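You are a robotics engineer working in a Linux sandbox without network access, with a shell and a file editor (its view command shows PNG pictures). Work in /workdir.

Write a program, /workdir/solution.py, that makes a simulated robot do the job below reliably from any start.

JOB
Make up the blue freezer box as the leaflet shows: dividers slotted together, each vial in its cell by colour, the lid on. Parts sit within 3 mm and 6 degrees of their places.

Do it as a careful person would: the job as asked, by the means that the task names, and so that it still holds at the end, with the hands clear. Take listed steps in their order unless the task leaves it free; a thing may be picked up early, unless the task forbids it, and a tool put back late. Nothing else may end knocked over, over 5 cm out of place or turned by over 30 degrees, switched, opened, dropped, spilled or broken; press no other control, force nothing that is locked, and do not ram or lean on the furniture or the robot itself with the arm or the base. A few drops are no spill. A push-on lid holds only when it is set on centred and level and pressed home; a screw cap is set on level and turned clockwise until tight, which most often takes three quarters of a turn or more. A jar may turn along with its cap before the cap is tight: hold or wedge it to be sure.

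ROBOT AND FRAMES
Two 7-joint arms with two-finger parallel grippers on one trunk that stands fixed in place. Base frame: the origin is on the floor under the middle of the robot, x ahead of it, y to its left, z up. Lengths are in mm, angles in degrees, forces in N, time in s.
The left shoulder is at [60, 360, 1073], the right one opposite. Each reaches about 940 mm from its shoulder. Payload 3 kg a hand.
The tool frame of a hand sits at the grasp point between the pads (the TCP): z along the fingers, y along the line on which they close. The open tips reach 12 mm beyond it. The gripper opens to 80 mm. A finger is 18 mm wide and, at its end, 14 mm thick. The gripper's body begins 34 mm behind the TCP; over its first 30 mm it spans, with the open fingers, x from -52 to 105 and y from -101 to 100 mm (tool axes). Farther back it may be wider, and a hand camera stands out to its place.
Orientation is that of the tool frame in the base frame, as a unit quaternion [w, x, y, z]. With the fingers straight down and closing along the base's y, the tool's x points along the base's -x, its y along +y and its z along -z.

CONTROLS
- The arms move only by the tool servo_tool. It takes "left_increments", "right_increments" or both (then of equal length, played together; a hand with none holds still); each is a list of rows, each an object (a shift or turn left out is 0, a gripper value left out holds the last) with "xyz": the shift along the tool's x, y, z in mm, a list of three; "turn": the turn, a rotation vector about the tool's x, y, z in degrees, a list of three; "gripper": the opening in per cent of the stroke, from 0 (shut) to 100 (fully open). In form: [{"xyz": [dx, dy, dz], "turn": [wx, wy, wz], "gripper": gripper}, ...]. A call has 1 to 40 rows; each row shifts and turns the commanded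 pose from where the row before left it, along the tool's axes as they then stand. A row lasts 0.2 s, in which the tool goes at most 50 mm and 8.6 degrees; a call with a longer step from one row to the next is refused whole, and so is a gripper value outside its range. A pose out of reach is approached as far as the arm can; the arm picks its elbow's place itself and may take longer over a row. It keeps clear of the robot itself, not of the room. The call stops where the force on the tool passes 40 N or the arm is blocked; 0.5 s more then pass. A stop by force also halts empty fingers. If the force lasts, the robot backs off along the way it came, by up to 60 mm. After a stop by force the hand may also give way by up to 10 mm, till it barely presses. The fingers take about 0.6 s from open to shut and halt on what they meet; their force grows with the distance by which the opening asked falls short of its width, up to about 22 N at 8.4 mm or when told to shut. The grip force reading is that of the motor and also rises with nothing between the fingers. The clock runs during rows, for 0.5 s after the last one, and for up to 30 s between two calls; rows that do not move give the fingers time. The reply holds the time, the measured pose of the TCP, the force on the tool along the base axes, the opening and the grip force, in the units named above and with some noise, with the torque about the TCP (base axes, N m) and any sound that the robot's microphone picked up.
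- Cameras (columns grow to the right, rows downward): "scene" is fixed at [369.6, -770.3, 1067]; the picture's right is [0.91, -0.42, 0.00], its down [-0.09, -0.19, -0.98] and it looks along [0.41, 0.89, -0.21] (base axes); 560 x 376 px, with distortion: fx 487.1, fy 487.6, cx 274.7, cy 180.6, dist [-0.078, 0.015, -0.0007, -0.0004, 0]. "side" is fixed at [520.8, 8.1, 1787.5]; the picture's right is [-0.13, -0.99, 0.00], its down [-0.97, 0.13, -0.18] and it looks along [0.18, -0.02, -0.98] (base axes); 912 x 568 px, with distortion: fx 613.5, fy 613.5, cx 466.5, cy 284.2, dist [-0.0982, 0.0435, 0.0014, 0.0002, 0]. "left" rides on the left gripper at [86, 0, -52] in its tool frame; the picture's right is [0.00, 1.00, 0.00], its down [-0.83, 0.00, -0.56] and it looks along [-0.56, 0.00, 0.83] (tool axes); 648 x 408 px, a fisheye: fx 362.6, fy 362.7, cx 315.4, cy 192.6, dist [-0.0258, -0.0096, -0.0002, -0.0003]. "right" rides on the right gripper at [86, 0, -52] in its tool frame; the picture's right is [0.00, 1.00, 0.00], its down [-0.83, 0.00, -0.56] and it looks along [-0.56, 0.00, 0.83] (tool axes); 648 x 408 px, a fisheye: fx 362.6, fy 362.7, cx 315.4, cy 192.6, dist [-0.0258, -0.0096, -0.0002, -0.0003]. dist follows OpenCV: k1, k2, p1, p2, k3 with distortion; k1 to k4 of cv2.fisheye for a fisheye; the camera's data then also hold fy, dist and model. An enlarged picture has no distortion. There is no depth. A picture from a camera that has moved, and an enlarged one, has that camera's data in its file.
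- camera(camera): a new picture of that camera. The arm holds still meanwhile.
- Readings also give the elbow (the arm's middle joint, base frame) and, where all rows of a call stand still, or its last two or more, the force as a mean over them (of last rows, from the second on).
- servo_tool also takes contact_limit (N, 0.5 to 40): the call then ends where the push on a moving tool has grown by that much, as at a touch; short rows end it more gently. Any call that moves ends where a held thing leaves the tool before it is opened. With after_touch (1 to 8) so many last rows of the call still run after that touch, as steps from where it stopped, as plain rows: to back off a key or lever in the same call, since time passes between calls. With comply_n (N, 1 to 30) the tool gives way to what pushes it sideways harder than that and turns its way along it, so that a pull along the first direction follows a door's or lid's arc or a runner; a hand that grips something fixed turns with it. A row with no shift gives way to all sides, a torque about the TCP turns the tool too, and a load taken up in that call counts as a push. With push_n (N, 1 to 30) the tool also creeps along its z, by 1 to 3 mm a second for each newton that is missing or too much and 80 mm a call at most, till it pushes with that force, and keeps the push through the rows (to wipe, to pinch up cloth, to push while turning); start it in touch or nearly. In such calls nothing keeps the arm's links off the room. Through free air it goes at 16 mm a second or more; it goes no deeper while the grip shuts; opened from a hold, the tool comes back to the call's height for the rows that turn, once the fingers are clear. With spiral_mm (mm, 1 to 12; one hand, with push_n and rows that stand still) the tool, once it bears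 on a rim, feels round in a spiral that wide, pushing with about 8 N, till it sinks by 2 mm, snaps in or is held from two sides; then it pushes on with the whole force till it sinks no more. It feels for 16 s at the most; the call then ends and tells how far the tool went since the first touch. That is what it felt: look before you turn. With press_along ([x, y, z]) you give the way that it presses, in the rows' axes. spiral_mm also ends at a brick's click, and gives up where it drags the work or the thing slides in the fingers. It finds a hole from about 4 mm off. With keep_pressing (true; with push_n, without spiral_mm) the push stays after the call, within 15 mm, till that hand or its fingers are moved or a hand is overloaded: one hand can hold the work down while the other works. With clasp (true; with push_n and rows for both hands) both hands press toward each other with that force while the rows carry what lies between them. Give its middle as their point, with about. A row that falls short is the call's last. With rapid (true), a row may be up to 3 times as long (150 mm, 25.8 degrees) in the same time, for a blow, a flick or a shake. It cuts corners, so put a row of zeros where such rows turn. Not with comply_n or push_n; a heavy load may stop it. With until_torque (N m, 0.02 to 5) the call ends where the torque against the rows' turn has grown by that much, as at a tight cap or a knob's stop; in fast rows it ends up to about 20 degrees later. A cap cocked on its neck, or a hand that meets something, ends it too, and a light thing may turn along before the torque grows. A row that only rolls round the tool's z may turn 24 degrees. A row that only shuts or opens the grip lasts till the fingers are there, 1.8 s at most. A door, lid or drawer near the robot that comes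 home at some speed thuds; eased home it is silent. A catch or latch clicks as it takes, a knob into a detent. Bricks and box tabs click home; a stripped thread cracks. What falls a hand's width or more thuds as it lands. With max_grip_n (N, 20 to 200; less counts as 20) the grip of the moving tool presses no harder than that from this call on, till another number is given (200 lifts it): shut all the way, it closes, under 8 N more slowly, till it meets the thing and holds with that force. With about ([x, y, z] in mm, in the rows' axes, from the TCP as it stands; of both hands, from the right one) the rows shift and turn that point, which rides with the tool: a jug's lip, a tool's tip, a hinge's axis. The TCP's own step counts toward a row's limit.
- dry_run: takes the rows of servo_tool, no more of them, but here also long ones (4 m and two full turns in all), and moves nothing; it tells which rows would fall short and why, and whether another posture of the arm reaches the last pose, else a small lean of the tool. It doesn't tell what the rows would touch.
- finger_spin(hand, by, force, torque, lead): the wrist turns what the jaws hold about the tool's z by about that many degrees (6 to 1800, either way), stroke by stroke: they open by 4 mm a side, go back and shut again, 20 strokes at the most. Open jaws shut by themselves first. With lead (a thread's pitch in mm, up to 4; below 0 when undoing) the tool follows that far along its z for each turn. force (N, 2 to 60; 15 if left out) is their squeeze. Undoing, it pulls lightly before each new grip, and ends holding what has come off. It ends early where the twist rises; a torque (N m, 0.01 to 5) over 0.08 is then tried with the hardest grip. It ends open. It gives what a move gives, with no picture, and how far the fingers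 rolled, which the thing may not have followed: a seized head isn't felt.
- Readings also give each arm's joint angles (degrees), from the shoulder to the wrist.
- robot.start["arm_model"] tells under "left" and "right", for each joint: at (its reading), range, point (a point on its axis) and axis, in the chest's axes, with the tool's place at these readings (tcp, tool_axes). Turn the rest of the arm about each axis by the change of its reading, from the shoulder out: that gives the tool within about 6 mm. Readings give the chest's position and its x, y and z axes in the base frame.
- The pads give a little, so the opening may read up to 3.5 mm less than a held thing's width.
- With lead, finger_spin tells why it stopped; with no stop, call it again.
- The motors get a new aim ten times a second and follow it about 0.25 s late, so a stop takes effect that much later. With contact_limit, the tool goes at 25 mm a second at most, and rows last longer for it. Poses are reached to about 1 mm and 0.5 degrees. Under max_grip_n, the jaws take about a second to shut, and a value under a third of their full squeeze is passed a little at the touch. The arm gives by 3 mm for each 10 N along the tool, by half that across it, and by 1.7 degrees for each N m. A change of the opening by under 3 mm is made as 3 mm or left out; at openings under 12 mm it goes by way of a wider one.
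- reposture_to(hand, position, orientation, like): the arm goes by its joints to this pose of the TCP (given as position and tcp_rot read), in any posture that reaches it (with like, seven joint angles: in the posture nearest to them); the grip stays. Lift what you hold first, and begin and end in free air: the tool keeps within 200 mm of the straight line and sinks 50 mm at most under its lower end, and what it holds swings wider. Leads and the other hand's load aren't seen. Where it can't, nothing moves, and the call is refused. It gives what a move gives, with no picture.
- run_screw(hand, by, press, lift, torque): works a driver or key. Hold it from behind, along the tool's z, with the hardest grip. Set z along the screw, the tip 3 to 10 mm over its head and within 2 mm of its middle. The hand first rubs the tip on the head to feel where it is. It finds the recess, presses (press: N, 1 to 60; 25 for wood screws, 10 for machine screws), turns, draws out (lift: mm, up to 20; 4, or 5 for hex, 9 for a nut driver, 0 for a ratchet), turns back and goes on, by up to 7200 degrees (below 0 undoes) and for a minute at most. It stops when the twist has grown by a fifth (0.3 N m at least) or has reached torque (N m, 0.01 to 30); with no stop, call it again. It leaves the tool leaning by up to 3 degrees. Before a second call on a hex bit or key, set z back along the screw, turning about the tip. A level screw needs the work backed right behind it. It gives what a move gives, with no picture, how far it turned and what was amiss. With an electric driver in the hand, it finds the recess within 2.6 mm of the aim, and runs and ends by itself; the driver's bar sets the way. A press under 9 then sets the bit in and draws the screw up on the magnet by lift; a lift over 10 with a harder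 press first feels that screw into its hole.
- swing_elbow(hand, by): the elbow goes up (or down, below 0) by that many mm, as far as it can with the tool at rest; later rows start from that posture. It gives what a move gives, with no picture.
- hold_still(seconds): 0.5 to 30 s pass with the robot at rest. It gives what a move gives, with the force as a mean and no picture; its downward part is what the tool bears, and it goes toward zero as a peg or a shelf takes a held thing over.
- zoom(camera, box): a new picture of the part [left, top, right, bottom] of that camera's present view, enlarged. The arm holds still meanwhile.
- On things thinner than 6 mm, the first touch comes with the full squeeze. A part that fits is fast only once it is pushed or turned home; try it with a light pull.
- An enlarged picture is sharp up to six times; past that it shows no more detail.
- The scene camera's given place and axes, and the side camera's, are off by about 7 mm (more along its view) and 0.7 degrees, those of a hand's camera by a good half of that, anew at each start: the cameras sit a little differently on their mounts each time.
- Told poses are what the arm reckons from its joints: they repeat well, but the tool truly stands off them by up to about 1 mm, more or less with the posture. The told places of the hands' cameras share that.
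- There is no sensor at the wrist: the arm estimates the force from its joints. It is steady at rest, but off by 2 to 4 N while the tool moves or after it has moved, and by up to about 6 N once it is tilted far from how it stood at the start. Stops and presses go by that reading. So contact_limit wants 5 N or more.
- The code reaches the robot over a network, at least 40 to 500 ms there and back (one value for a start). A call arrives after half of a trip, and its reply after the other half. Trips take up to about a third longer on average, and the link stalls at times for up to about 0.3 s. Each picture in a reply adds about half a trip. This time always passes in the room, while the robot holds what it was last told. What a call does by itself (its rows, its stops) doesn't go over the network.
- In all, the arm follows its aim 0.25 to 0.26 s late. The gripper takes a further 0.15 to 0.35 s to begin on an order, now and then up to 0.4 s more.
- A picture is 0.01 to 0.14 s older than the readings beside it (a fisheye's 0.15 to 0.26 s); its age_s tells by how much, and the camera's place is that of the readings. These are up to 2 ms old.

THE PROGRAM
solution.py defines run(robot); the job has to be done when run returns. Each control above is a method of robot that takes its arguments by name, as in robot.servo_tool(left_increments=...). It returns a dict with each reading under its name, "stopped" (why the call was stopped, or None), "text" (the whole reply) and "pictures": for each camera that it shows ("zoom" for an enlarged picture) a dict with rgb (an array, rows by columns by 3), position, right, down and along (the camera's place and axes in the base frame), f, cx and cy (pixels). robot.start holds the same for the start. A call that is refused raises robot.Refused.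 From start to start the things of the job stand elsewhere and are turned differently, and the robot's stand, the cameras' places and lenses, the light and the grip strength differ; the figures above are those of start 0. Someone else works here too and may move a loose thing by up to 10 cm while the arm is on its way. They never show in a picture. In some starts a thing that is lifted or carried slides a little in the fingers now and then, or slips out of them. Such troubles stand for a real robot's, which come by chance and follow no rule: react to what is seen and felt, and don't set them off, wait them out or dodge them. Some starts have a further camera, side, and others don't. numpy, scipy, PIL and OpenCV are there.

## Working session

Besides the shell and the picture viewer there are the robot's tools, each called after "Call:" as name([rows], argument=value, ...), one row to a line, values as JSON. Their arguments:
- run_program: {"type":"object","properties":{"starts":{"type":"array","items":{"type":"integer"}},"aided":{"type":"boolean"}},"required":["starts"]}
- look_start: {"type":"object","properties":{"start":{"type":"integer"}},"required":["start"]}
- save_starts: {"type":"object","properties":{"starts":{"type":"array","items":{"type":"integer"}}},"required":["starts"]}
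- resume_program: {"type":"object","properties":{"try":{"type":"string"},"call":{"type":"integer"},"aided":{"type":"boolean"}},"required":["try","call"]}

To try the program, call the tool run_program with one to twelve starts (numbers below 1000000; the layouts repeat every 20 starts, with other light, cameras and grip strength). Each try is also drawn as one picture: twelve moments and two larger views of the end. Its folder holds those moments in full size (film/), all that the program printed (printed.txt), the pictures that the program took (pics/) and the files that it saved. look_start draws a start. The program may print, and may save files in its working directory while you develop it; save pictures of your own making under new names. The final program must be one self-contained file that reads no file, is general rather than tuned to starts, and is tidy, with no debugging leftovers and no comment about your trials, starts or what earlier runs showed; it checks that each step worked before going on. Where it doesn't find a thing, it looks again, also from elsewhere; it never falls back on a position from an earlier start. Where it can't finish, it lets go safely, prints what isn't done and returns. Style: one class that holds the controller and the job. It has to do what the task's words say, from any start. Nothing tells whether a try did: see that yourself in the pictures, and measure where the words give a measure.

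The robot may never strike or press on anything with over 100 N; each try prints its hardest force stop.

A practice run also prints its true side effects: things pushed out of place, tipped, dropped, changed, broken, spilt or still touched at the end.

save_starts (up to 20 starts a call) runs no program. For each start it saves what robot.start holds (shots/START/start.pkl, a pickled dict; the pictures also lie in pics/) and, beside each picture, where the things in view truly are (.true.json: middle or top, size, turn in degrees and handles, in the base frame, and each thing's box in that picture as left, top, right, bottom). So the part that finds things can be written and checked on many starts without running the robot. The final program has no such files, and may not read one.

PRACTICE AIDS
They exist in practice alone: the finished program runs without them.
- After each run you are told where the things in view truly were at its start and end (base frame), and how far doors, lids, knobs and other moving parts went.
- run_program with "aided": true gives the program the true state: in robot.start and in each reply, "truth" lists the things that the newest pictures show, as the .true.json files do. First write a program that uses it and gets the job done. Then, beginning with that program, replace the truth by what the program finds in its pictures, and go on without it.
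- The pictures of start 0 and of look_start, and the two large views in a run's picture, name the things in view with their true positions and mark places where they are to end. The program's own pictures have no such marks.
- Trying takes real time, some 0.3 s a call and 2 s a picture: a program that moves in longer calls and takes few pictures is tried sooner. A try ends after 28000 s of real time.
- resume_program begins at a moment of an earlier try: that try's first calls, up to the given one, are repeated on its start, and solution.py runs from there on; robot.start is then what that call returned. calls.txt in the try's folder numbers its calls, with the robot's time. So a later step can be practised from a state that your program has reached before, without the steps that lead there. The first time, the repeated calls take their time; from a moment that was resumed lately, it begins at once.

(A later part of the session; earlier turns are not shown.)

```bash
cd /workdir && sed -n 1,440p src/a_core.py
```

```text
"""Make up the blue freezer box: long dividers, short dividers, vials, lid.

Every part has a small edge model that is fitted to the pictures of the hand
cameras. Over the box, the carrying hand and the free hand both look at the
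part and the box, so each part is aimed by where it truly hangs in the fingers.
Lengths are in mm, angles in degrees; a pose is a 4 x 4 matrix in the base frame.
"""
import collections
import functools
import itertools
import math
from types import SimpleNamespace

import cv2
import numpy as np
from numpy.linalg import inv, norm
from scipy.optimize import least_squares
from scipy.spatial.transform import Rotation

HANDS = ("left", "right")
OTHER = {"left": "right", "right": "left"}


# ---------------------------------------------------------------- frames

def frame(position=(0, 0, 0), turn=(0, 0, 0)):
    pose = np.eye(4)
    pose[:3, :3] = cv2.Rodrigues(np.radians(np.asarray(turn, float)))[0]
    pose[:3, 3] = position
    return pose


def spin(angle):
    return frame(turn=(0, 0, angle))


def raised(pose, height):
    return frame((0, 0, height)) @ pose


def moved(pose, points):
    return np.asarray(points, float) @ pose[:3, :3].T + pose[:3, 3]


def turn_of(pose):
    return Rotation.from_matrix(pose[:3, :3]).as_rotvec(degrees=True)


def share_of(step, share):
    return frame(step[:3, 3] * share, turn_of(step) * share)


def is_near(one, other):
    step = inv(one) @ other
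    return norm(step[:3, 3]) < 8 and norm(turn_of(step)) < 10


def yaw_of(pose):
    return math.degrees(math.atan2(pose[1, 0], pose[0, 0]))


def lean_of(pose):
    return math.degrees(math.acos(np.clip(pose[2, 2], -1, 1)))


def level(pose):
    return frame(pose[:3, 3], (0, 0, yaw_of(pose)))


def along(axis, position):
    """A pose whose z is the axis and whose y is level."""
    lean = math.degrees(math.atan2(math.hypot(axis[0], axis[1]), axis[2]))
    heading = math.degrees(math.atan2(axis[1], axis[0]))
    return frame(position, (0, 0, heading)) @ frame(turn=(0, lean, 0))


# ---------------------------------------------------------------- the kit
# A thing's x is its length, its z is up and its origin lies in its underside
# (the box's on its inner floor).

PITCH = 22.5
BOX_INSIDE = (56.05, 33.55)
BOX_RIBS = (52.5, 30.0)
BOX_FLOOR = 22.0
BOX_SHOULDER = 16.0
BOX_RIM = 30.0
BOARD_TOP = 10.0
DIVIDER_HEIGHT = 40.0
DIVIDER_THICKNESS = 2.5
VIAL_HEIGHT = 62.0
VIAL_RADIUS = 8.0
CAP_HEIGHT = 14.0
CAP_RADIUS = 8.65
LID_HEIGHT = 52.0
HANDLE_TOP = 66.0

# The leaflet's view from above, as cells to the right of and beyond the middle one.
PATTERN = {(0, 0): "green", (-1, 1): "red", (1, 1): "purple", (-2, 0): "yellow",
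           (2, 0): "yellow", (-1, -1): "purple", (1, -1): "red"}
HOLDERS = (("long divider", 0, 32), ("long divider", 0, 70),
           ("short divider", 45, -50), ("short divider", -45, -50),
           ("short divider", 45, -10), ("short divider", -45, -10))
HUES = {"red": (-30, 15), "yellow": (34, 72), "green": (118, 185),
        "purple": (241, 305), "blue": (202, 237)}


def pieces(lines, longest=9.0):
    """Cuts lines into short pieces, as an array n x 2 x 3."""
    out = []
    for start, end in np.asarray(lines, float):
        marks = np.linspace(start, end, 1 + math.ceil(norm(end - start) / longest))
        out += zip(marks[:-1], marks[1:])
    return np.array(out).reshape(-1, 2, 3)


def outline(half_x, half_y, z, x=0, y=0, corner=3):
    a, b = half_x - corner, half_y - corner
    return ([[(x - a, y + s * half_y, z), (x + a, y + s * half_y, z)] for s in (-1, 1)]
            + [[(x + s * half_x, y - b, z), (x + s * half_x, y + b, z)] for s in (-1, 1)])


def uprights(half_x, half_y, low, high):
    return [[(x, y, low), (x, y, high)] for x in (-half_x, half_x) for y in (-half_y, half_y)]


def cuboid(half_x, half_y, low, high, x=0, y=0):
    return [(x - half_x, y - half_y, low), (x + half_x, y + half_y, high)]


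def walls(half_x, half_y, high, inner=BOX_INSIDE):
    """Four solids from the inner half sizes out to these."""
    x, y = inner
    return ([cuboid(half_x, (half_y - y) / 2, 0, high, 0, s * (half_y + y) / 2) for s in (-1, 1)]
            + [cuboid((half_x - x) / 2, half_y, 0, high, s * (half_x + x) / 2) for s in (-1, 1)])


def shape(lines, solids, middle, rough=(), clear=(), longest=9.0):
    """Rough lines serve the search only; clear solids hide nothing."""
    every = np.array(list(solids) + list(clear), float)
    return SimpleNamespace(
        edges=pieces(lines, longest), rough=pieces(rough), middle=np.array([0, 0, middle], float),
        opaque=np.array(solids, float), solids=every,
        corners=np.array(list(itertools.product(*zip(every[:, 0].min(0), every[:, 1].max(0))))))


def divider_shape(half, slots, slots_up):
    def z(height):
        return height if slots_up else DIVIDER_HEIGHT - height

    thick = DIVIDER_THICKNESS / 2
    ends = [-half] + [s + side for s in slots for side in (-1.65, 1.65)] + [half]
    flat = [((-half + 2, z(0)), (half - 2, z(0)))]
    solids = [cuboid(half, thick, *sorted((z(0), z(19.5))))]
    for left, right in zip(ends[::2], ends[1::2]):
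        flat.append(((left + 2, z(40)), (right - 2, z(40))))
        flat += [((x, z(2 if abs(x) == half else 21)), (x, z(36.5))) for x in (left, right)]
        solids.append(cuboid((right - left) / 2, thick, *sorted((z(19.5), z(40))),
                             (left + right) / 2))
    lines = [[(x, y, height) for x, height in line] for line in flat for y in (-thick, thick)]
    return shape(lines, solids, 30)


def kit_shapes():
    holders = [(60 if kind == "long divider" else 37.5, x, y) for kind, x, y in HOLDERS]
    return {
        "box": shape(
            outline(58.25, 35.75, BOX_RIM) + outline(*BOX_INSIDE, BOX_RIM)
            + outline(55.25, 32.75, BOX_RIM - 0.8) + outline(61.5, 39, BOX_SHOULDER - 0.2),
            walls(58.25, 35.75, BOX_RIM) + walls(61.5, 39, BOX_SHOULDER - 0.2)
            + walls(75.75, 55.6, 6) + [cuboid(75.75, 55.6, -BOX_FLOOR, -1)],
            BOX_RIM, rough=outline(75.75, 55.6, 6) + outline(62, 39.5, 6),
            clear=walls(*BOX_INSIDE, BOX_RIM, BOX_RIBS)),
        "long divider": divider_shape(54.7, PITCH * np.arange(-1.5, 2), True),
        "short divider": divider_shape(32.2, PITCH * np.arange(-0.5, 1), False),
        "vial": shape([], [cuboid(7.5, 7.5, 0, VIAL_HEIGHT)], VIAL_HEIGHT - CAP_HEIGHT / 2),
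        "lid": shape(
            outline(61.5, 39, LID_HEIGHT) + outline(61.5, 39, 0) + uprights(61.5, 39, 3, 49)
            + 2 * (outline(21.6, 5.6, HANDLE_TOP - 0.4, corner=1.5)
                   + outline(21.6, 5.6, LID_HEIGHT + 0.4, corner=1.5)
                   + uprights(21.6, 5.6, LID_HEIGHT + 2, HANDLE_TOP - 2)),
            [cuboid(21.6, 5.6, LID_HEIGHT, HANDLE_TOP - 0.4)], 59,
            clear=[cuboid(61.5, 39, 0, LID_HEIGHT)]),
        "divider board": shape(
            outline(95, 90, BOARD_TOP)
            + [line for half, x, y in holders for line in outline(half, 6, 22, x, y)],
            [cuboid(95, 90, 0, BOARD_TOP)]
            + [cuboid(half, 2.2, 0, 22, x, y + s) for half, x, y in holders for s in (-3.8, 3.8)],
            BOARD_TOP, longest=15),
        "vial board": shape(
            outline(85, 100, BOARD_TOP) + outline(76, 33, 30, 0, -47),
            [cuboid(85, 100, 0, BOARD_TOP), cuboid(76, 33, 0, 30, 0, -47)], BOARD_TOP, longest=15),
        "leaflet": shape(outline(210, 148.5, 0), [cuboid(210, 148.5, -10, 0)], 0, longest=25),
    }


SHAPES = kit_shapes()
DIVIDERS = ("long divider", "short divider")
PARTS = DIVIDERS + ("vial", "lid")


def thing(kind, pose, colour=None):
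    """Its share is how much of its edges showed when it was last fitted to pictures."""
    return SimpleNamespace(kind=kind, pose=pose, colour=colour, shape=SHAPES[kind], share=0.0)


def without(items, *apart):
    return [item for item in items if all(item is not other for other in apart)]


def name_of(item):
    return f"{item.colour} vial" if item.kind == "vial" else item.kind


def twins_of(kind):
    """The turns after which a part looks the same."""
    return [spin(angle) for angle in range(0, 360, 15 if kind == "vial" else 180)]


def middle_of(item):
    return moved(item.pose, item.shape.middle)


def vial_edges(eye):
    """The outline of a vial as it shows from a point in its own frame."""
    heading, away = math.atan2(eye[1], eye[0]), math.hypot(eye[0], eye[1])
    neck = VIAL_HEIGHT - CAP_HEIGHT

    def point(radius, angle, z):
        return radius * math.cos(heading + angle), radius * math.sin(heading + angle), z

    lines = []
    for radius, low, high in ((VIAL_RADIUS, 1.5, neck), (CAP_RADIUS, neck, VIAL_HEIGHT)):
        side = math.acos(min(1.0, radius / away))
        top = high - 1
        if high == neck and eye[2] > neck:
            top -= 3.5 * (eye[2] - neck) / away
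        if top > low + 3:
            lines += [[point(radius, s * side, low + 1), point(radius, s * side, top)]
                      for s in (-1, 1)]
    for radius, z, whole in ((VIAL_RADIUS, 0, eye[2] < 0), (CAP_RADIUS, neck, False),
                             (CAP_RADIUS, VIAL_HEIGHT, eye[2] > VIAL_HEIGHT)):
        if z == 0 and away < 0.25 * eye[2]:
            continue
        angles = np.radians(np.arange(-180, 181, 30) if whole else np.arange(-75, 76, 30))
        lines += [[point(1.02 * radius, a, z), point(1.02 * radius, b, z)]
                  for a, b in zip(angles[:-1], angles[1:])]
    return pieces(lines, 7.0)


# ---------------------------------------------------------------- the hand
# In the tool frame.

STROKE = 80.0
PLAY = 10.0
FINGERS_DOWN = frame(turn=(0, 180, 0))
PAD_CORNERS = [(-9, 0, 9), (-6, 0, 12), (6, 0, 12), (9, 0, 9)]
CAMERA = frame((86, 0, -52), (0, -34.2, 0)) @ spin(90)


def finger_solids(opening):
    parts = ((9, 0, 14, -5.5, 9), (6, 0, 14, 9, 12), (9.5, 8, 18, -9, -5.5),
             (10, 10, 21.5, -15, -9), (11, 10, 25.5, -36, -15))
    return [cuboid(x, (outer - inner) / 2, low, high, 0, s * (opening + inner + outer) / 2)
            for x, inner, outer, low, high in parts for s in (-1, 1)]


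PALM_SOLIDS = [cuboid(17, 101, -40, -34), cuboid(23, 101, -128, -40), cuboid(44, 44, -210, -105),
               cuboid(12, 17, -84, -46, -42), cuboid(5, 16, -85, -49, 93),
               cuboid(12, 16, -78, -58, 93), cuboid(19, 16, -73, -65, 92),
               cuboid(25, 6, -100, -72, 50)]
HAND_BALLS = np.array([(0, y, z, 36) for y in (-75, -25, 25, 75) for z in (-60, -103)]
                      + [(0, y, -12, 24) for y in (-42, -14, 14, 42)]
                      + [(85, 0, -68, 30), (-35, 0, -65, 30), (45, 0, -88, 22), (0, 0, -150, 50)])
WRIST = (0, 0, -207)
LINK_RADIUS = 62.0
FOREARM_BULGE = (40, 55, 60)


def surface_points(solids, spacing):
    points = []
    for low, high in np.asarray(solids, float):
        axes = [np.linspace(a, b, 1 + math.ceil((b - a) / spacing)) for a, b in zip(low, high)]
        grid = np.stack(np.meshgrid(*axes), -1).reshape(-1, 3)
        points.append(grid[((grid == low) | (grid == high)).any(1)])
    return np.vstack(points)


PALM_POINTS = surface_points(PALM_SOLIDS, 11.0)
SHUT_FINGER_POINTS = surface_points(finger_solids(0.01), 4.0)


@functools.cache
def hand_points(*openings):
    return np.vstack([PALM_POINTS] + [SHUT_FINGER_POINTS + np.sign(SHUT_FINGER_POINTS)
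                                      * (0, opening / 2, 0) for opening in openings])


def hand_solids(opening):
    return np.array(finger_solids(opening) + PALM_SOLIDS)


def beyond(over):
    return (norm(np.maximum(over, 0), axis=-1) + np.minimum(over.max(-1), 0)).min(1)


def outside(points, solids):
    return beyond(np.maximum(solids[:, 0] - points[:, None], points[:, None] - solids[:, 1]))


def distances(points, item):
    """How far each point lies outside of the thing; below zero inside."""
    local = moved(inv(item.pose), points)
    if item.kind != "vial":
        return outside(local, item.shape.solids)
    return beyond(np.stack([np.hypot(local[:, 0], local[:, 1]) - CAP_RADIUS,
                            np.abs(local[:, 2] - VIAL_HEIGHT / 2) - VIAL_HEIGHT / 2], -1)[:, None])


def clearance(points, things, bench, radii=0.0, enough=15.0):
    """The least distance from balls at the points to the things and the bench, up to enough."""
    radii = np.broadcast_to(radii, len(points))
    least, reach = min(enough, (points[:, 2] - radii).min() - bench), enough + radii.max()
    for item in things:
        corners = moved(item.pose, item.shape.corners)
        near = ((points > corners.min(0) - reach) & (points < corners.max(0) + reach)).all(1)
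        if near.any():
            least = min(least, (distances(points[near], item) - radii[near]).min())
    return least


def grasp_at(place, depth, tilt, width, cost, pinch=False, askew=0):
    """A hold whose pads, tilted in their plane, reach that deep below the place's x-y plane.

    For more reach the pads may come askew: they turn the part to themselves as they shut.
    """
    tool = frame(turn=(0, tilt, 0)) @ FINGERS_DOWN
    tips = -moved(tool, PAD_CORNERS)[:, 2].min()
    return SimpleNamespace(pose=place @ raised(tool, tips - depth), width=width, pinch=pinch,
                           askew=frame(turn=(askew, 0, 0)), cost=cost + abs(tilt) / 60 + abs(askew))


def divider_grasps(kind):
    """By its faces from any edge, or, to take it up when it lies flat, pinched by two edges."""
    half = SHAPES[kind].solids[0, 1, 0]
    tabs = PITCH * np.arange(-(half // PITCH), half // PITCH + 1)
    tops = [(frame((x, 0, DIVIDER_HEIGHT)), abs(x) / 15) for x in tabs]
    rims = tops + [(frame((x, 0, 0), (0, 180, 0)), 5 + abs(x) / 15) for x in tabs]
    rims += [(frame((s * half, 0, DIVIDER_HEIGHT / 2), (0, s * 90, 0)), 5) for s in (-1, 1)]
    spans = [(x, DIVIDER_HEIGHT / 2, 0, DIVIDER_HEIGHT) for x in tabs]
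    spans += [(0, z, 90, 2 * half) for z in (10, 20, 30) if 2 * half + PLAY < STROKE]
    return ([grasp_at(rim, 12, tilt, DIVIDER_THICKNESS, cost)
             for rim, cost in rims for tilt in range(-60, 61, 15)]
            + [grasp_at(rim, 12, tilt, DIVIDER_THICKNESS, cost, askew=askew)
               for rim, cost in tops for tilt in range(-30, 31, 15) for askew in (-8, -4, 4, 8)]
            + [grasp_at(frame((x, 0, z), (90, 0, 0)) @ spin(turn + flip), DIVIDER_THICKNESS / 2,
                        tilt, width, 7 + abs(tilt) / 8, pinch=True)
               for x, z, turn, width in spans for flip in (0, 180)
               for tilt in (-24, -12, 0, 12, 24)])


def vial_grasps():
    """Round the cap from above; or, clear of what it lies on, from one side or by its ends."""
    cap = frame(SHAPES["vial"].middle)
    return ([grasp_at(cap, 7.5, tilt, 2 * CAP_RADIUS, 0) for tilt in range(-45, 46, 15)]
            + [grasp_at(frame((0, 0, z), (0, s * 90, 0)), 5.2, -s * tilt, 2 * radius, cost)
               for z, radius, cost in ((cap[2, 3], CAP_RADIUS, 1), (35, VIAL_RADIUS, 2),
                                       (18, VIAL_RADIUS, 3))
               for s in (-1, 1) for tilt in (-15, 0, 15, 30, 37.5, 45, 52.5, 60)]
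            + [grasp_at(frame((0, 0, VIAL_HEIGHT / 2), (0, 90, 0)) @ spin(turn), depth, tilt,
                        VIAL_HEIGHT, cost) for depth, cost in ((5.2, 6), (-3, 8))
               for turn in (-90, 90) for tilt in (-30, -15, 0, 15, 30)])


def lid_grasps():
    return [grasp_at(frame((0, 0, HANDLE_TOP), (0, 0, turn)), 12.5, tilt, width, cost)
            for turn, width, cost in ((0, 12, 0), (90, 44, 1)) for tilt in range(-60, 61, 15)]


def usable(kind, grasps):
    return sorted((grasp for grasp in grasps
                   if distances(moved(grasp.pose, PALM_POINTS), thing(kind, np.eye(4))).min() > 4),
                  key=lambda grasp: grasp.cost)


GRASPS = {kind: usable(kind, grasps) for kind, grasps in zip(
    PARTS, [*map(divider_grasps, DIVIDERS), vial_grasps(), lid_grasps()])}


# ---------------------------------------------------------------- pictures

def make_view(picture):
    told = np.eye(4)
    u, _, vt = np.linalg.svd(np.array([picture["right"], picture["down"], picture["along"]]).T)
    told[:3, :3], told[:3, 3] = u @ vt, picture["position"]
    rgb = np.ascontiguousarray(picture["rgb"][..., :3])
    return SimpleNamespace(
        rgb=rgb, told=told, pose=told, hands=[],
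        tones=cv2.GaussianBlur(np.sqrt(rgb.astype(np.float32) + 8), (0, 0), 0.7),
        focal=np.array([picture["f"], picture.get("fy", picture["f"])]),
        centre=np.array([picture["cx"], picture["cy"]]), size=np.array(rgb.shape[1::-1]),
        fisheye=picture["dist"] if picture.get("model") == "fisheye" else None)


def remounted(view, mount):
    """The pose of a hand's view, corrected for how its camera truly sits."""
    return view.camera @ mount @ inv(view.camera) @ view.told


def fisheye_gain(view, angle):
    return 1 + sum(k * angle ** (2 * n + 2) for n, k in enumerate(view.fisheye))


def project(view, points):
    local = (np.asarray(points, float) - view.pose[:3, 3]) @ view.pose[:3, :3]
    if view.fisheye is None:
        scale = 1 / np.maximum(local[..., 2], 1.0)
    else:
        off = np.hypot(local[..., 0], local[..., 1]) + 1e-9
        angle = np.minimum(np.arctan2(off, local[..., 2]), 1.5)
        scale = angle * fisheye_gain(view, angle) / off
    return view.centre + view.focal * local[..., :2] * scale[..., None]


def rays(view, pixels):
    flat = (np.asarray(pixels, float) - view.centre) / view.focal
    off = norm(flat, axis=-1, keepdims=True) + 1e-9
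    angle = np.arctan(off)
    if view.fisheye is not None:
        for _ in range(8):
            angle = off / fisheye_gain(view, angle)
    return np.concatenate([flat / off * np.sin(angle), np.cos(angle)], -1) @ view.pose[:3, :3].T


def on_plane(view, pixels, height):
    way = rays(view, pixels)
    return view.pose[:3, 3] + way * (height - view.pose[2, 3]) / np.minimum(way[..., 2:], -0.05)


def inside(view, pixels, margin=2):
    return ((pixels >= margin) & (pixels < view.size - margin)).all(-1)
```

```bash
cd /workdir && sed -n 440,870p src/a_core.py
```

```text
    return ((pixels >= margin) & (pixels < view.size - margin)).all(-1)


def sample(image, pixels):
    grid = pixels.reshape(-1, pixels.shape[-2], 2).astype(np.float32)
    out = cv2.remap(image, grid[..., 0], grid[..., 1], cv2.INTER_CUBIC,
                    borderMode=cv2.BORDER_REPLICATE)
    return out.reshape(pixels.shape[:-1] + image.shape[2:])


def hidden(view, points, things):
    """Which points have a thing or a hand between them and the camera."""
    out = np.zeros(len(points), bool)
    for pose, solids in [(item.pose, item.shape.opaque) for item in things] + view.hands:
        back = inv(pose)
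        start = moved(back, points)[:, None]
        way = moved(back, view.pose[:3, 3]) - start + 1e-9
        way *= 1 - 25 / norm(way, axis=-1, keepdims=True)
        a, b = (solids[:, 0] + 0.12 - start) / way, (solids[:, 1] - 0.12 - start) / way
        enter, leave = np.minimum(a, b).max(-1), np.maximum(a, b).min(-1)
        out |= ((enter < leave) & (leave > 0) & (enter < 1)).any(1)
    return out


def visible_edges(view, item, others, rough=False):
    if item.kind == "vial":
        edges = vial_edges(moved(inv(item.pose), view.pose[:3, 3]))
    else:
        edges = np.vstack([item.shape.edges, item.shape.rough]) if rough else item.shape.edges
        others = others + [item]
    ends = moved(item.pose, edges)
    pixels = project(view, ends)
    keep = inside(view, pixels).all(1) & (norm(pixels[:, 1] - pixels[:, 0], axis=1) > 2)
    return edges[keep & ~hidden(view, ends.reshape(-1, 3), others).reshape(-1, 2).any(1)]


def scan(view, ends, reach):
    """Looks across each piece for image edges, up to reach pixels to both sides."""
    shares = np.linspace(0.06, 0.94, 8)[:, None]
    line = project(view, ends[:, :1] + (ends[:, 1:] - ends[:, :1]) * shares)
    normal = (line[:, -1] - line[:, 0])[:, ::-1] * (-1, 1)
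    normal /= norm(normal, axis=1, keepdims=True) + 1e-9
    offsets = 0.5 * np.arange(-2 * math.ceil(reach) - 2, 2 * math.ceil(reach) + 3)
    tones = sample(view.tones, line[:, :, None] + normal[:, None, None] * offsets[:, None]).mean(1)
    slope = norm(tones[:, 2:] - tones[:, :-2], axis=-1)
    before, at, after = slope[:, :-2], slope[:, 1:-1], slope[:, 2:]
    strength = np.where((at > before) & (at >= after), at ** 2 / (at ** 2 + 0.3 ** 2), 0)
    strength *= 0.7 + 0.3 * np.minimum(at / 2, 1)
    exact = offsets[2:-2] + 0.25 * (before - after) / np.minimum(before - 2 * at + after, -1e-6)
    return SimpleNamespace(normal=normal, offsets=offsets[2:-2], exact=exact, strength=strength)


def nudged(item, step):
    middle = item.shape.middle
    return item.pose @ frame(middle + step[:3], step[3:]) @ frame(-middle)


def slopes(view, item, edges):
    """Pixels that each piece moves for a unit step of the thing, as an array n x 2 x 6."""
    points = edges.mean(1)
    here = project(view, moved(item.pose, points))
    return np.stack([project(view, moved(nudged(item, step), points)) - here
                     for step in 0.1 * np.eye(6)], -1) / 0.1


def search(views, item, others, spread):
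    """Shifts the thing, within the spread, to where most of its edges meet image edges."""
    scans = []
    for view in views:
        edges = visible_edges(view, item, others, rough=True)
        if len(edges):
            gain = slopes(view, item, edges) * spread
            reach = min(90.0, 3 + 1.2 * np.percentile(norm(gain, axis=(1, 2)), 80))
            found = scan(view, moved(item.pose, edges), reach)
            scans.append((np.einsum("ni,nik->nk", found.normal, gain), found.strength))
    if not scans:
        return
    swing = np.maximum(np.sqrt((np.vstack([gain for gain, _ in scans]) ** 2).mean(0)), 0.5)
    random = np.random.default_rng(0)
    steps = np.vstack([np.zeros(6), random.normal(0, 0.5, (12000, 6))])
    for blur, keep in ((max(2.0, swing.max() / 8), 60), (max(1.5, swing.max() / 16), 25),
                       (1.3, 10), (0.9, 5), (0.9, 1)):
        score = -0.01 * (steps ** 2).sum(1)
        count = sum(len(gain) for gain, _ in scans)
        for gain, strength in scans:
            wide, width = strength.copy(), strength.shape[1]
            for k in range(1, min(width, int(5 * blur))):
                fade = math.exp(-0.5 * (0.5 * k / blur) ** 2)
                wide[:, k:] = np.maximum(wide[:, k:], fade * strength[:, :-k])
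                wide[:, :-k] = np.maximum(wide[:, :-k], fade * strength[:, k:])
            wide[:, [0, -1]] = 0
            index = np.clip(np.rint(2 * steps @ gain.T).astype(int) + width // 2, 0, width - 1)
            score += wide[np.arange(len(gain)), index].sum(1) / count
        best = steps[np.argsort(-score)[:keep]]
        jitter = random.normal(0, 1, (4000 // keep, keep, 6)) * np.minimum(0.7 * blur / swing, 0.4)
        steps = np.vstack([best, (best + jitter * random.random((4000 // keep, keep, 1)))
                           .reshape(-1, 6)])
    item.pose = nudged(item, best[0] * spread)


def match(view, item, others, reach):
    """The image edge that lies nearest to each visible piece."""
    edges = visible_edges(view, item, others)
    if not len(edges):
        return None
    found = scan(view, moved(item.pose, edges), reach)
    pick = (found.strength * np.exp(-2 * (found.offsets / reach) ** 2)).argmax(1)
    rows = np.arange(len(edges))
    offset = found.exact[rows, pick].clip(-reach, reach)
    pixels = project(view, moved(item.pose, edges.mean(1))) + found.normal * offset[:, None]
    return SimpleNamespace(view=view, edges=edges, normal=found.normal, offset=offset,
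                           pixels=pixels, strength=found.strength[rows, pick])


def fit(views, item, things, spread):
    """Fits the thing's pose to the views and tells the share of its edges that show there.

    The spread is how far it may be off along and about its own axes.
    """
    spread = np.asarray(spread, float)
    others = without(things, item)
    start = item.pose
    search(views, item, others, spread)
    search(views, item, others, np.minimum(spread, 0.5 + spread / 4))
    for reach in (3, 2, 2, 2):
        matches = [m for m in (match(view, item, others, reach) for view in views) if m]
        if not matches:
            return 0.0
        gain = np.vstack([np.einsum("ni,nik->nk", m.normal, slopes(m.view, item, m.edges))
                          for m in matches])
        offset = np.concatenate([m.offset for m in matches])
        strength = np.concatenate([m.strength for m in matches])
        gone = inv(start) @ item.pose
        gone = np.r_[moved(gone, item.shape.middle) - item.shape.middle, turn_of(gone)]
        step, hold = np.zeros(6), (2 / spread) ** 2
        for _ in range(4):
            weight = strength / (1 + ((offset - gain @ step) / 0.7) ** 2)
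            step = np.linalg.solve(gain.T * weight @ gain + np.diag(hold),
                                   gain.T @ (weight * offset) - hold * gone)
        item.pose = nudged(item, step)
    agree = np.minimum(2 * strength, 1) * np.exp(-0.5 * (offset - gain @ step) ** 2)
    item.share = agree.sum() / max(len(agree), 12)
    return item.share


def calibration(sightings, box):
    """The box's pose, each camera's seat on its hand and each hand's offset from its readings.

    They best explain the sightings: for each hand, views with the box's pose as seen in them.
    """
    middle = frame(SHAPES["box"].middle)

    def unpack(guess):
        hands = dict(zip(HANDS, guess[4:].reshape(2, 3, 3)))
        return (level(box) @ frame(guess[:3], (0, 0, guess[3])),
                {hand: frame(*hands[hand][:2]) for hand in HANDS},
                {hand: hands[hand][2] for hand in HANDS})

    def errors(guess):
        pose, mounts, offsets = unpack(guess)
        out = [guess[4:] / np.tile((3, 3, 7, 0.3, 0.3, 0.3, 0.8, 0.8, 0.5), 2)]
        for hand in HANDS:
            for view, seen in sightings[hand]:
                camera = frame(offsets[hand]) @ remounted(view, mounts[hand])
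                due, found = inv(camera) @ pose @ middle, inv(view.pose) @ seen @ middle
                out += [(due - found)[:3, 3] / (0.4, 0.4, 0.8),
                        turn_of(due @ inv(found)) / (0.4, 0.4, 0.15)]
        return np.concatenate(out)

    solution = least_squares(errors, np.zeros(22), loss="soft_l1", f_scale=1.5)
    misfit = np.abs(solution.fun)
    if max(misfit[:18].max(), np.percentile(misfit, 90)) > 4:
        raise RuntimeError("the pictures of the box do not agree")
    return unpack(solution.x)


def has_hue(hue, colour):
    low, high = HUES[colour]
    return (hue - low) % 360 < high - low


def colour_mask(rgb, colour):
    hue, saturation, value = cv2.split(cv2.cvtColor(
        cv2.GaussianBlur(rgb, (0, 0), 0.8).astype(np.float32) / 255, cv2.COLOR_RGB2HSV))
    strong = (saturation > 0.66) & (value > 0.1)
    if colour != "blue":
        strong |= saturation * value > 0.38
    return strong & has_hue(hue, colour)


def shades(views, point, others):
    """The hues and saturations round a point, from each view that sees it."""
    out = []
    for view in views:
        pixel = project(view, point[None])
        if inside(view, pixel)[0] and not hidden(view, point[None], others)[0]:
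            grid = np.mgrid[-1:1:7j, -1:1:7j].T * 4 * view.focal / norm(point - view.pose[:3, 3])
            patch = sample(view.rgb, pixel + grid).astype(np.float32) / 255
            out.append(cv2.split(cv2.cvtColor(patch, cv2.COLOR_RGB2HSV))[:2])
    return out


def tinted(views, item, others):
    """Whether a vial's cap or the lid's handle has its colour in a view that sees it."""
    votes = [(has_hue(hue, item.colour) & (saturation > 0.35)).mean() > 0.3
             for hue, saturation in shades(views, middle_of(item), others)]
    return any(votes) or not votes


def is_reversed(views, vial, others):
    """Whether a vial's pale foot, which warm light makes yellow, has been taken for its cap."""
    ends = [[saturation for _, saturation in shades(views, moved(vial.pose, (0, 0, z)), others)]
            for z in (CAP_HEIGHT / 2, VIAL_HEIGHT - CAP_HEIGHT / 2)]
    return all(ends) and np.median(ends[0]) > np.median(ends[1])


def gleam(views, divider):
    """How many times as bright as the pictures on the whole a divider's upper edge is."""
    points = moved(divider.pose, [[(x, 0, DIVIDER_HEIGHT) for x in (-PITCH, 0, PITCH)]])
    return np.median([sample(view.rgb, project(view, points)).min(-1)
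                      / (1 + np.median(view.rgb.min(-1))) for view in views])


def blobs(view, colour):
    """Patches of a colour, each with its outline, its ray and its solid angle."""
    mask = cv2.morphologyEx(colour_mask(view.rgb, colour).astype(np.uint8), cv2.MORPH_OPEN,
                            np.ones((3, 3), np.uint8))
    out = []
    for contour in cv2.findContours(mask, cv2.RETR_EXTERNAL, cv2.CHAIN_APPROX_NONE)[0]:
        moments = cv2.moments(cv2.convexHull(contour))
        if moments["m00"] >= 12:
            centre = np.array([moments["m10"], moments["m01"]]) / moments["m00"]
            ray, right, below = rays(view, centre + np.array([(0, 0), (1, 0), (0, 1)]))
            area = (moments["m00"] + len(contour) / 2) * norm(np.cross(right - ray, below - ray))
            out.append(SimpleNamespace(view=view, contour=contour[:, 0], ray=ray, area=area))
    return out


def spots(views, colour, areas, miss):
    """Places where patches of a colour and of a size in square mm agree between views."""
    patches = [patch for view in views for patch in blobs(view, colour)]

    def crossing(group):
        across = [np.eye(3) - np.outer(p.ray, p.ray) for p in group]
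        return np.linalg.solve(sum(across) + 1e-9 * np.eye(3),
                               sum(a @ p.view.pose[:3, 3] for a, p in zip(across, group)))

    def error(patch, point):
        way = point - patch.view.pose[:3, 3]
        sized = way @ patch.ray > 0 and areas[0] < patch.area * (way @ way) < areas[1]
        return norm(np.cross(way, patch.ray)) if sized else np.inf

    found = []
    for pair in itertools.combinations(patches, 2):
        if pair[0].view is pair[1].view or pair[0].ray @ pair[1].ray > 0.99:
            continue
        point = crossing(pair)
        if max(error(patch, point) for patch in pair) < miss:
            nearest = [min((p for p in patches if p.view is view), default=None,
                           key=lambda p: error(p, point)) for view in views]
            group = [p for p in nearest if p and error(p, point) < 1.5 * miss]
            point = crossing(group)
            found.append(SimpleNamespace(point=point, patches=group, rank=sum(
                max(0.0, 1 - error(p, point) / (3 * miss)) for p in group)))
    return sorted(found, key=lambda spot: -spot.rank)


def distinct(found):
    """Drops the spots that rest on patches which better spots have used."""
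    used, out = set(), []
    for spot in found:
        if sum(id(patch) not in used for patch in spot.patches) >= 2:
            used.update(map(id, spot.patches))
            out.append(spot)
    return out


def long_way(spot):
    """The heading of the longer side of a spot's outline seen from above."""
    sides = []
    for patch in spot.patches:
        flat = on_plane(patch.view, patch.contour, spot.point[2])[:, :2].astype(np.float32)
        _, (width, height), angle = cv2.minAreaRect(flat)
        sides.append(np.exp(2j * math.radians(angle if width > height else angle + 90)))
    return math.degrees(np.angle(sum(sides))) / 2


def warmth(rgb):
    return (rgb[..., 0] - rgb[..., 2]) / (rgb[..., 0] + rgb[..., 2] + 40) / 0.08


def whiteness(rgb):
    white = rgb.min(-1) / np.percentile(rgb.min(-1), 97)
    return np.maximum(white, 0.75) / 0.1


def brightness(rgb):
    return np.log(rgb.min(-1) + 20) / 0.12


def face_guesses(views, half, feature, start, reach, count):
    """Poses of a rectangle that has more of the feature than its margin all round.

    They lie within the reach of the start: shifts in x, y and z, and turns about z, y and x.
    """
    scale = math.sqrt(min(half))
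    rim = pieces(outline(*half, 0), max(half) / 2.5).mean(1)
    outward = np.sign(rim) * (np.abs(rim) > np.r_[half, 1] - 1e-6)
    bands = np.stack([rim + outward * scale * width for width in (-0.53, -1.57, 0.53, 1.57)])
    maps = [feature(cv2.GaussianBlur(view.rgb.astype(np.float32), (0, 0), 1.2)) for view in views]

    def turns(trials):
        return Rotation.from_euler("ZYX", trials[..., 3:], degrees=True).as_matrix() @ start[:3, :3]

    def score(trials):
        points = (np.einsum("nij,bkj->nbki", turns(trials), bands)
                  + trials[:, None, None, :3] + start[:3, 3])
        total = 0
        for view, values in zip(views, maps):
            pixels = project(view, points)
            column, row = np.moveaxis(np.rint(pixels).clip(0, view.size - 1).astype(int), -1, 0)
            value = values[row, column]
            total += ((value[:, :2] - value[:, 2:]).clip(-1, 1).mean(1)
                      * inside(view, pixels).all(1)).mean(1)
        return total

    random = np.random.default_rng(0)
    trials = random.uniform(-1, 1, (1000 * np.count_nonzero(reach) ** 2 + 8000, 6)) * reach
    cell = np.r_[np.full(3, 1.7 * scale), 20]
    step = np.minimum(np.r_[np.full(3, 1.1 * scale), 7, 10, 20], reach)
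    for keep in (600, 400, 200, 100, 100):
        scores = np.concatenate([score(part) for part in np.array_split(trials, 30)])
        trials = trials[np.argsort(-scores)[:8 * keep]]
        firsts = np.unique(np.rint(trials[:, :4] / cell), axis=0, return_index=True)[1]
        best = trials[np.sort(firsts)[:keep]]
        trials = np.vstack([best] + [best + random.normal(0, step, best.shape) for _ in range(12)])
        step = 0.7 * step
    guesses = []
    for trial in best:
        if all(norm((trial - other)[:4] / cell) > 1.2 for other in guesses):
            guesses.append(trial)
    return [frame(start[:3, 3] + trial[:3], turn_of(turns(trial))) for trial in guesses[:count]]


# ---------------------------------------------------------------- the arm

def make_arm(model, chest):
    axes = np.array(model["axis"], float)
    tool = np.eye(4)
    u, _, vt = np.linalg.svd(np.array(model["tool_axes"]).T)
    tool[:3, :3], tool[:3, 3] = u @ vt, model["tcp"]
    return SimpleNamespace(
        at=np.array(model["at"]), limits=np.array(model["range"]), chest=chest, tool=tool,
        points=np.array(model["point"], float), axes=axes / norm(axes, axis=1, keepdims=True))


def forward(arm, joints):
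    """The tool's pose and each joint's point and axis."""
    pose, points, axes = arm.chest, [], []
    for point, axis, angle in zip(arm.points, arm.axes, joints - arm.at):
        points.append(moved(pose, point))
        axes.append(pose[:3, :3] @ axis)
        link = frame(turn=axis * angle)
        link[:3, 3] = point - link[:3, :3] @ point
        pose = pose @ link
    return pose @ arm.tool, np.array(points), np.array(axes)


def stretch(arm, tool):
    """About how far the wrist is from the shoulder at this pose of the tool."""
    way = moved(arm.chest, arm.points[0]) - moved(tool, WRIST)
    lengthwise = way @ tool[:3, 2]
    return math.hypot(lengthwise, norm(way - lengthwise * tool[:3, 2]) - 88)


def inverse(arm, tool):
    """Joint angles with the elbow up and room to each limit, or None."""
    way = tool[:3, 3] - moved(arm.chest, arm.points[0])
    heading = math.degrees(math.atan2(way[1], way[0])) * arm.axes[0, 2]
    rest = np.array([heading, 20, 0, 110, 0, 50, 0.0])
    pull = np.array([0.3, 0.05, 1, 0.05, 0.3, 0.05, 0]) ** 2
    low, high = arm.limits[:, 0] + 8, arm.limits[:, 1] - 8
    low[3] = 36
    joints = rest.copy()
    pose, _, axes = forward(arm, joints)
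    joints[6] = math.degrees(math.atan2(np.cross(pose[:3, 1], tool[:3, 1]) @ axes[6],
                                        pose[:3, 1] @ tool[:3, 1]))
    for count in range(45):
        pose, points, axes = forward(arm, joints)
        error = np.r_[(tool[:3, 3] - pose[:3, 3]) / 300,
                      cv2.Rodrigues(tool[:3, :3] @ pose[:3, :3].T)[0].ravel()]
        if count > 14 and norm(error) < 5e-4:
            middle = arm.limits[6].mean()
            joints[6] = (joints[6] - middle + 180) % 360 - 180 + middle
            return joints if low[6] < joints[6] < high[6] else None
        gain = np.vstack([np.cross(axes, pose[:3, 3] - points).T / 300, axes.T])
        weight = pull * (0.02 if count < 14 else 0)
        step = np.linalg.solve(gain.T @ gain + np.diag(weight + 5e-4),
                               gain.T @ error + weight * np.radians(rest - joints))
        joints += np.degrees(step) * min(1, 0.4 / (np.abs(step).max() + 1e-9))
        joints[:6] = joints[:6].clip(low[:6], high[:6])
    return None


def arm_balls(arm, joints):
    """The centres and radii of balls that wrap the arm and the hand."""
    tool, points, axes = forward(arm, joints)
    forearm = np.linspace(points[3], points[4], 7)
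    links = np.vstack([np.linspace(points[0], points[3], 4), forearm,
                       forearm[-3:] - np.outer(FOREARM_BULGE, axes[5]),
                       np.linspace(points[4], moved(tool, WRIST), 3)[1:]])
    return (np.vstack([links, moved(tool, HAND_BALLS[:, :3])]),
            np.r_[np.full(len(links), LINK_RADIUS), HAND_BALLS[:, 3]])


def links_of(balls):
    centres, radii = balls
    return centres[radii == LINK_RADIUS], radii[radii == LINK_RADIUS]


def gap_between(one, other):
    return (norm(one[0][:, None] - other[0], axis=-1) - one[1][:, None] - other[1]).min()


def aiming(target, distance, heading, slant, roll=0):
    """The tool pose whose camera looks at the target, slant degrees off straight down."""
    tool = (spin(heading) @ frame(turn=(0, 34.2 - slant, 0)) @ FINGERS_DOWN
            @ frame(turn=roll * CAMERA[:3, 2]))
    camera = tool @ CAMERA
    return frame(target - distance * camera[:3, 2] - camera[:3, 3]) @ tool
```

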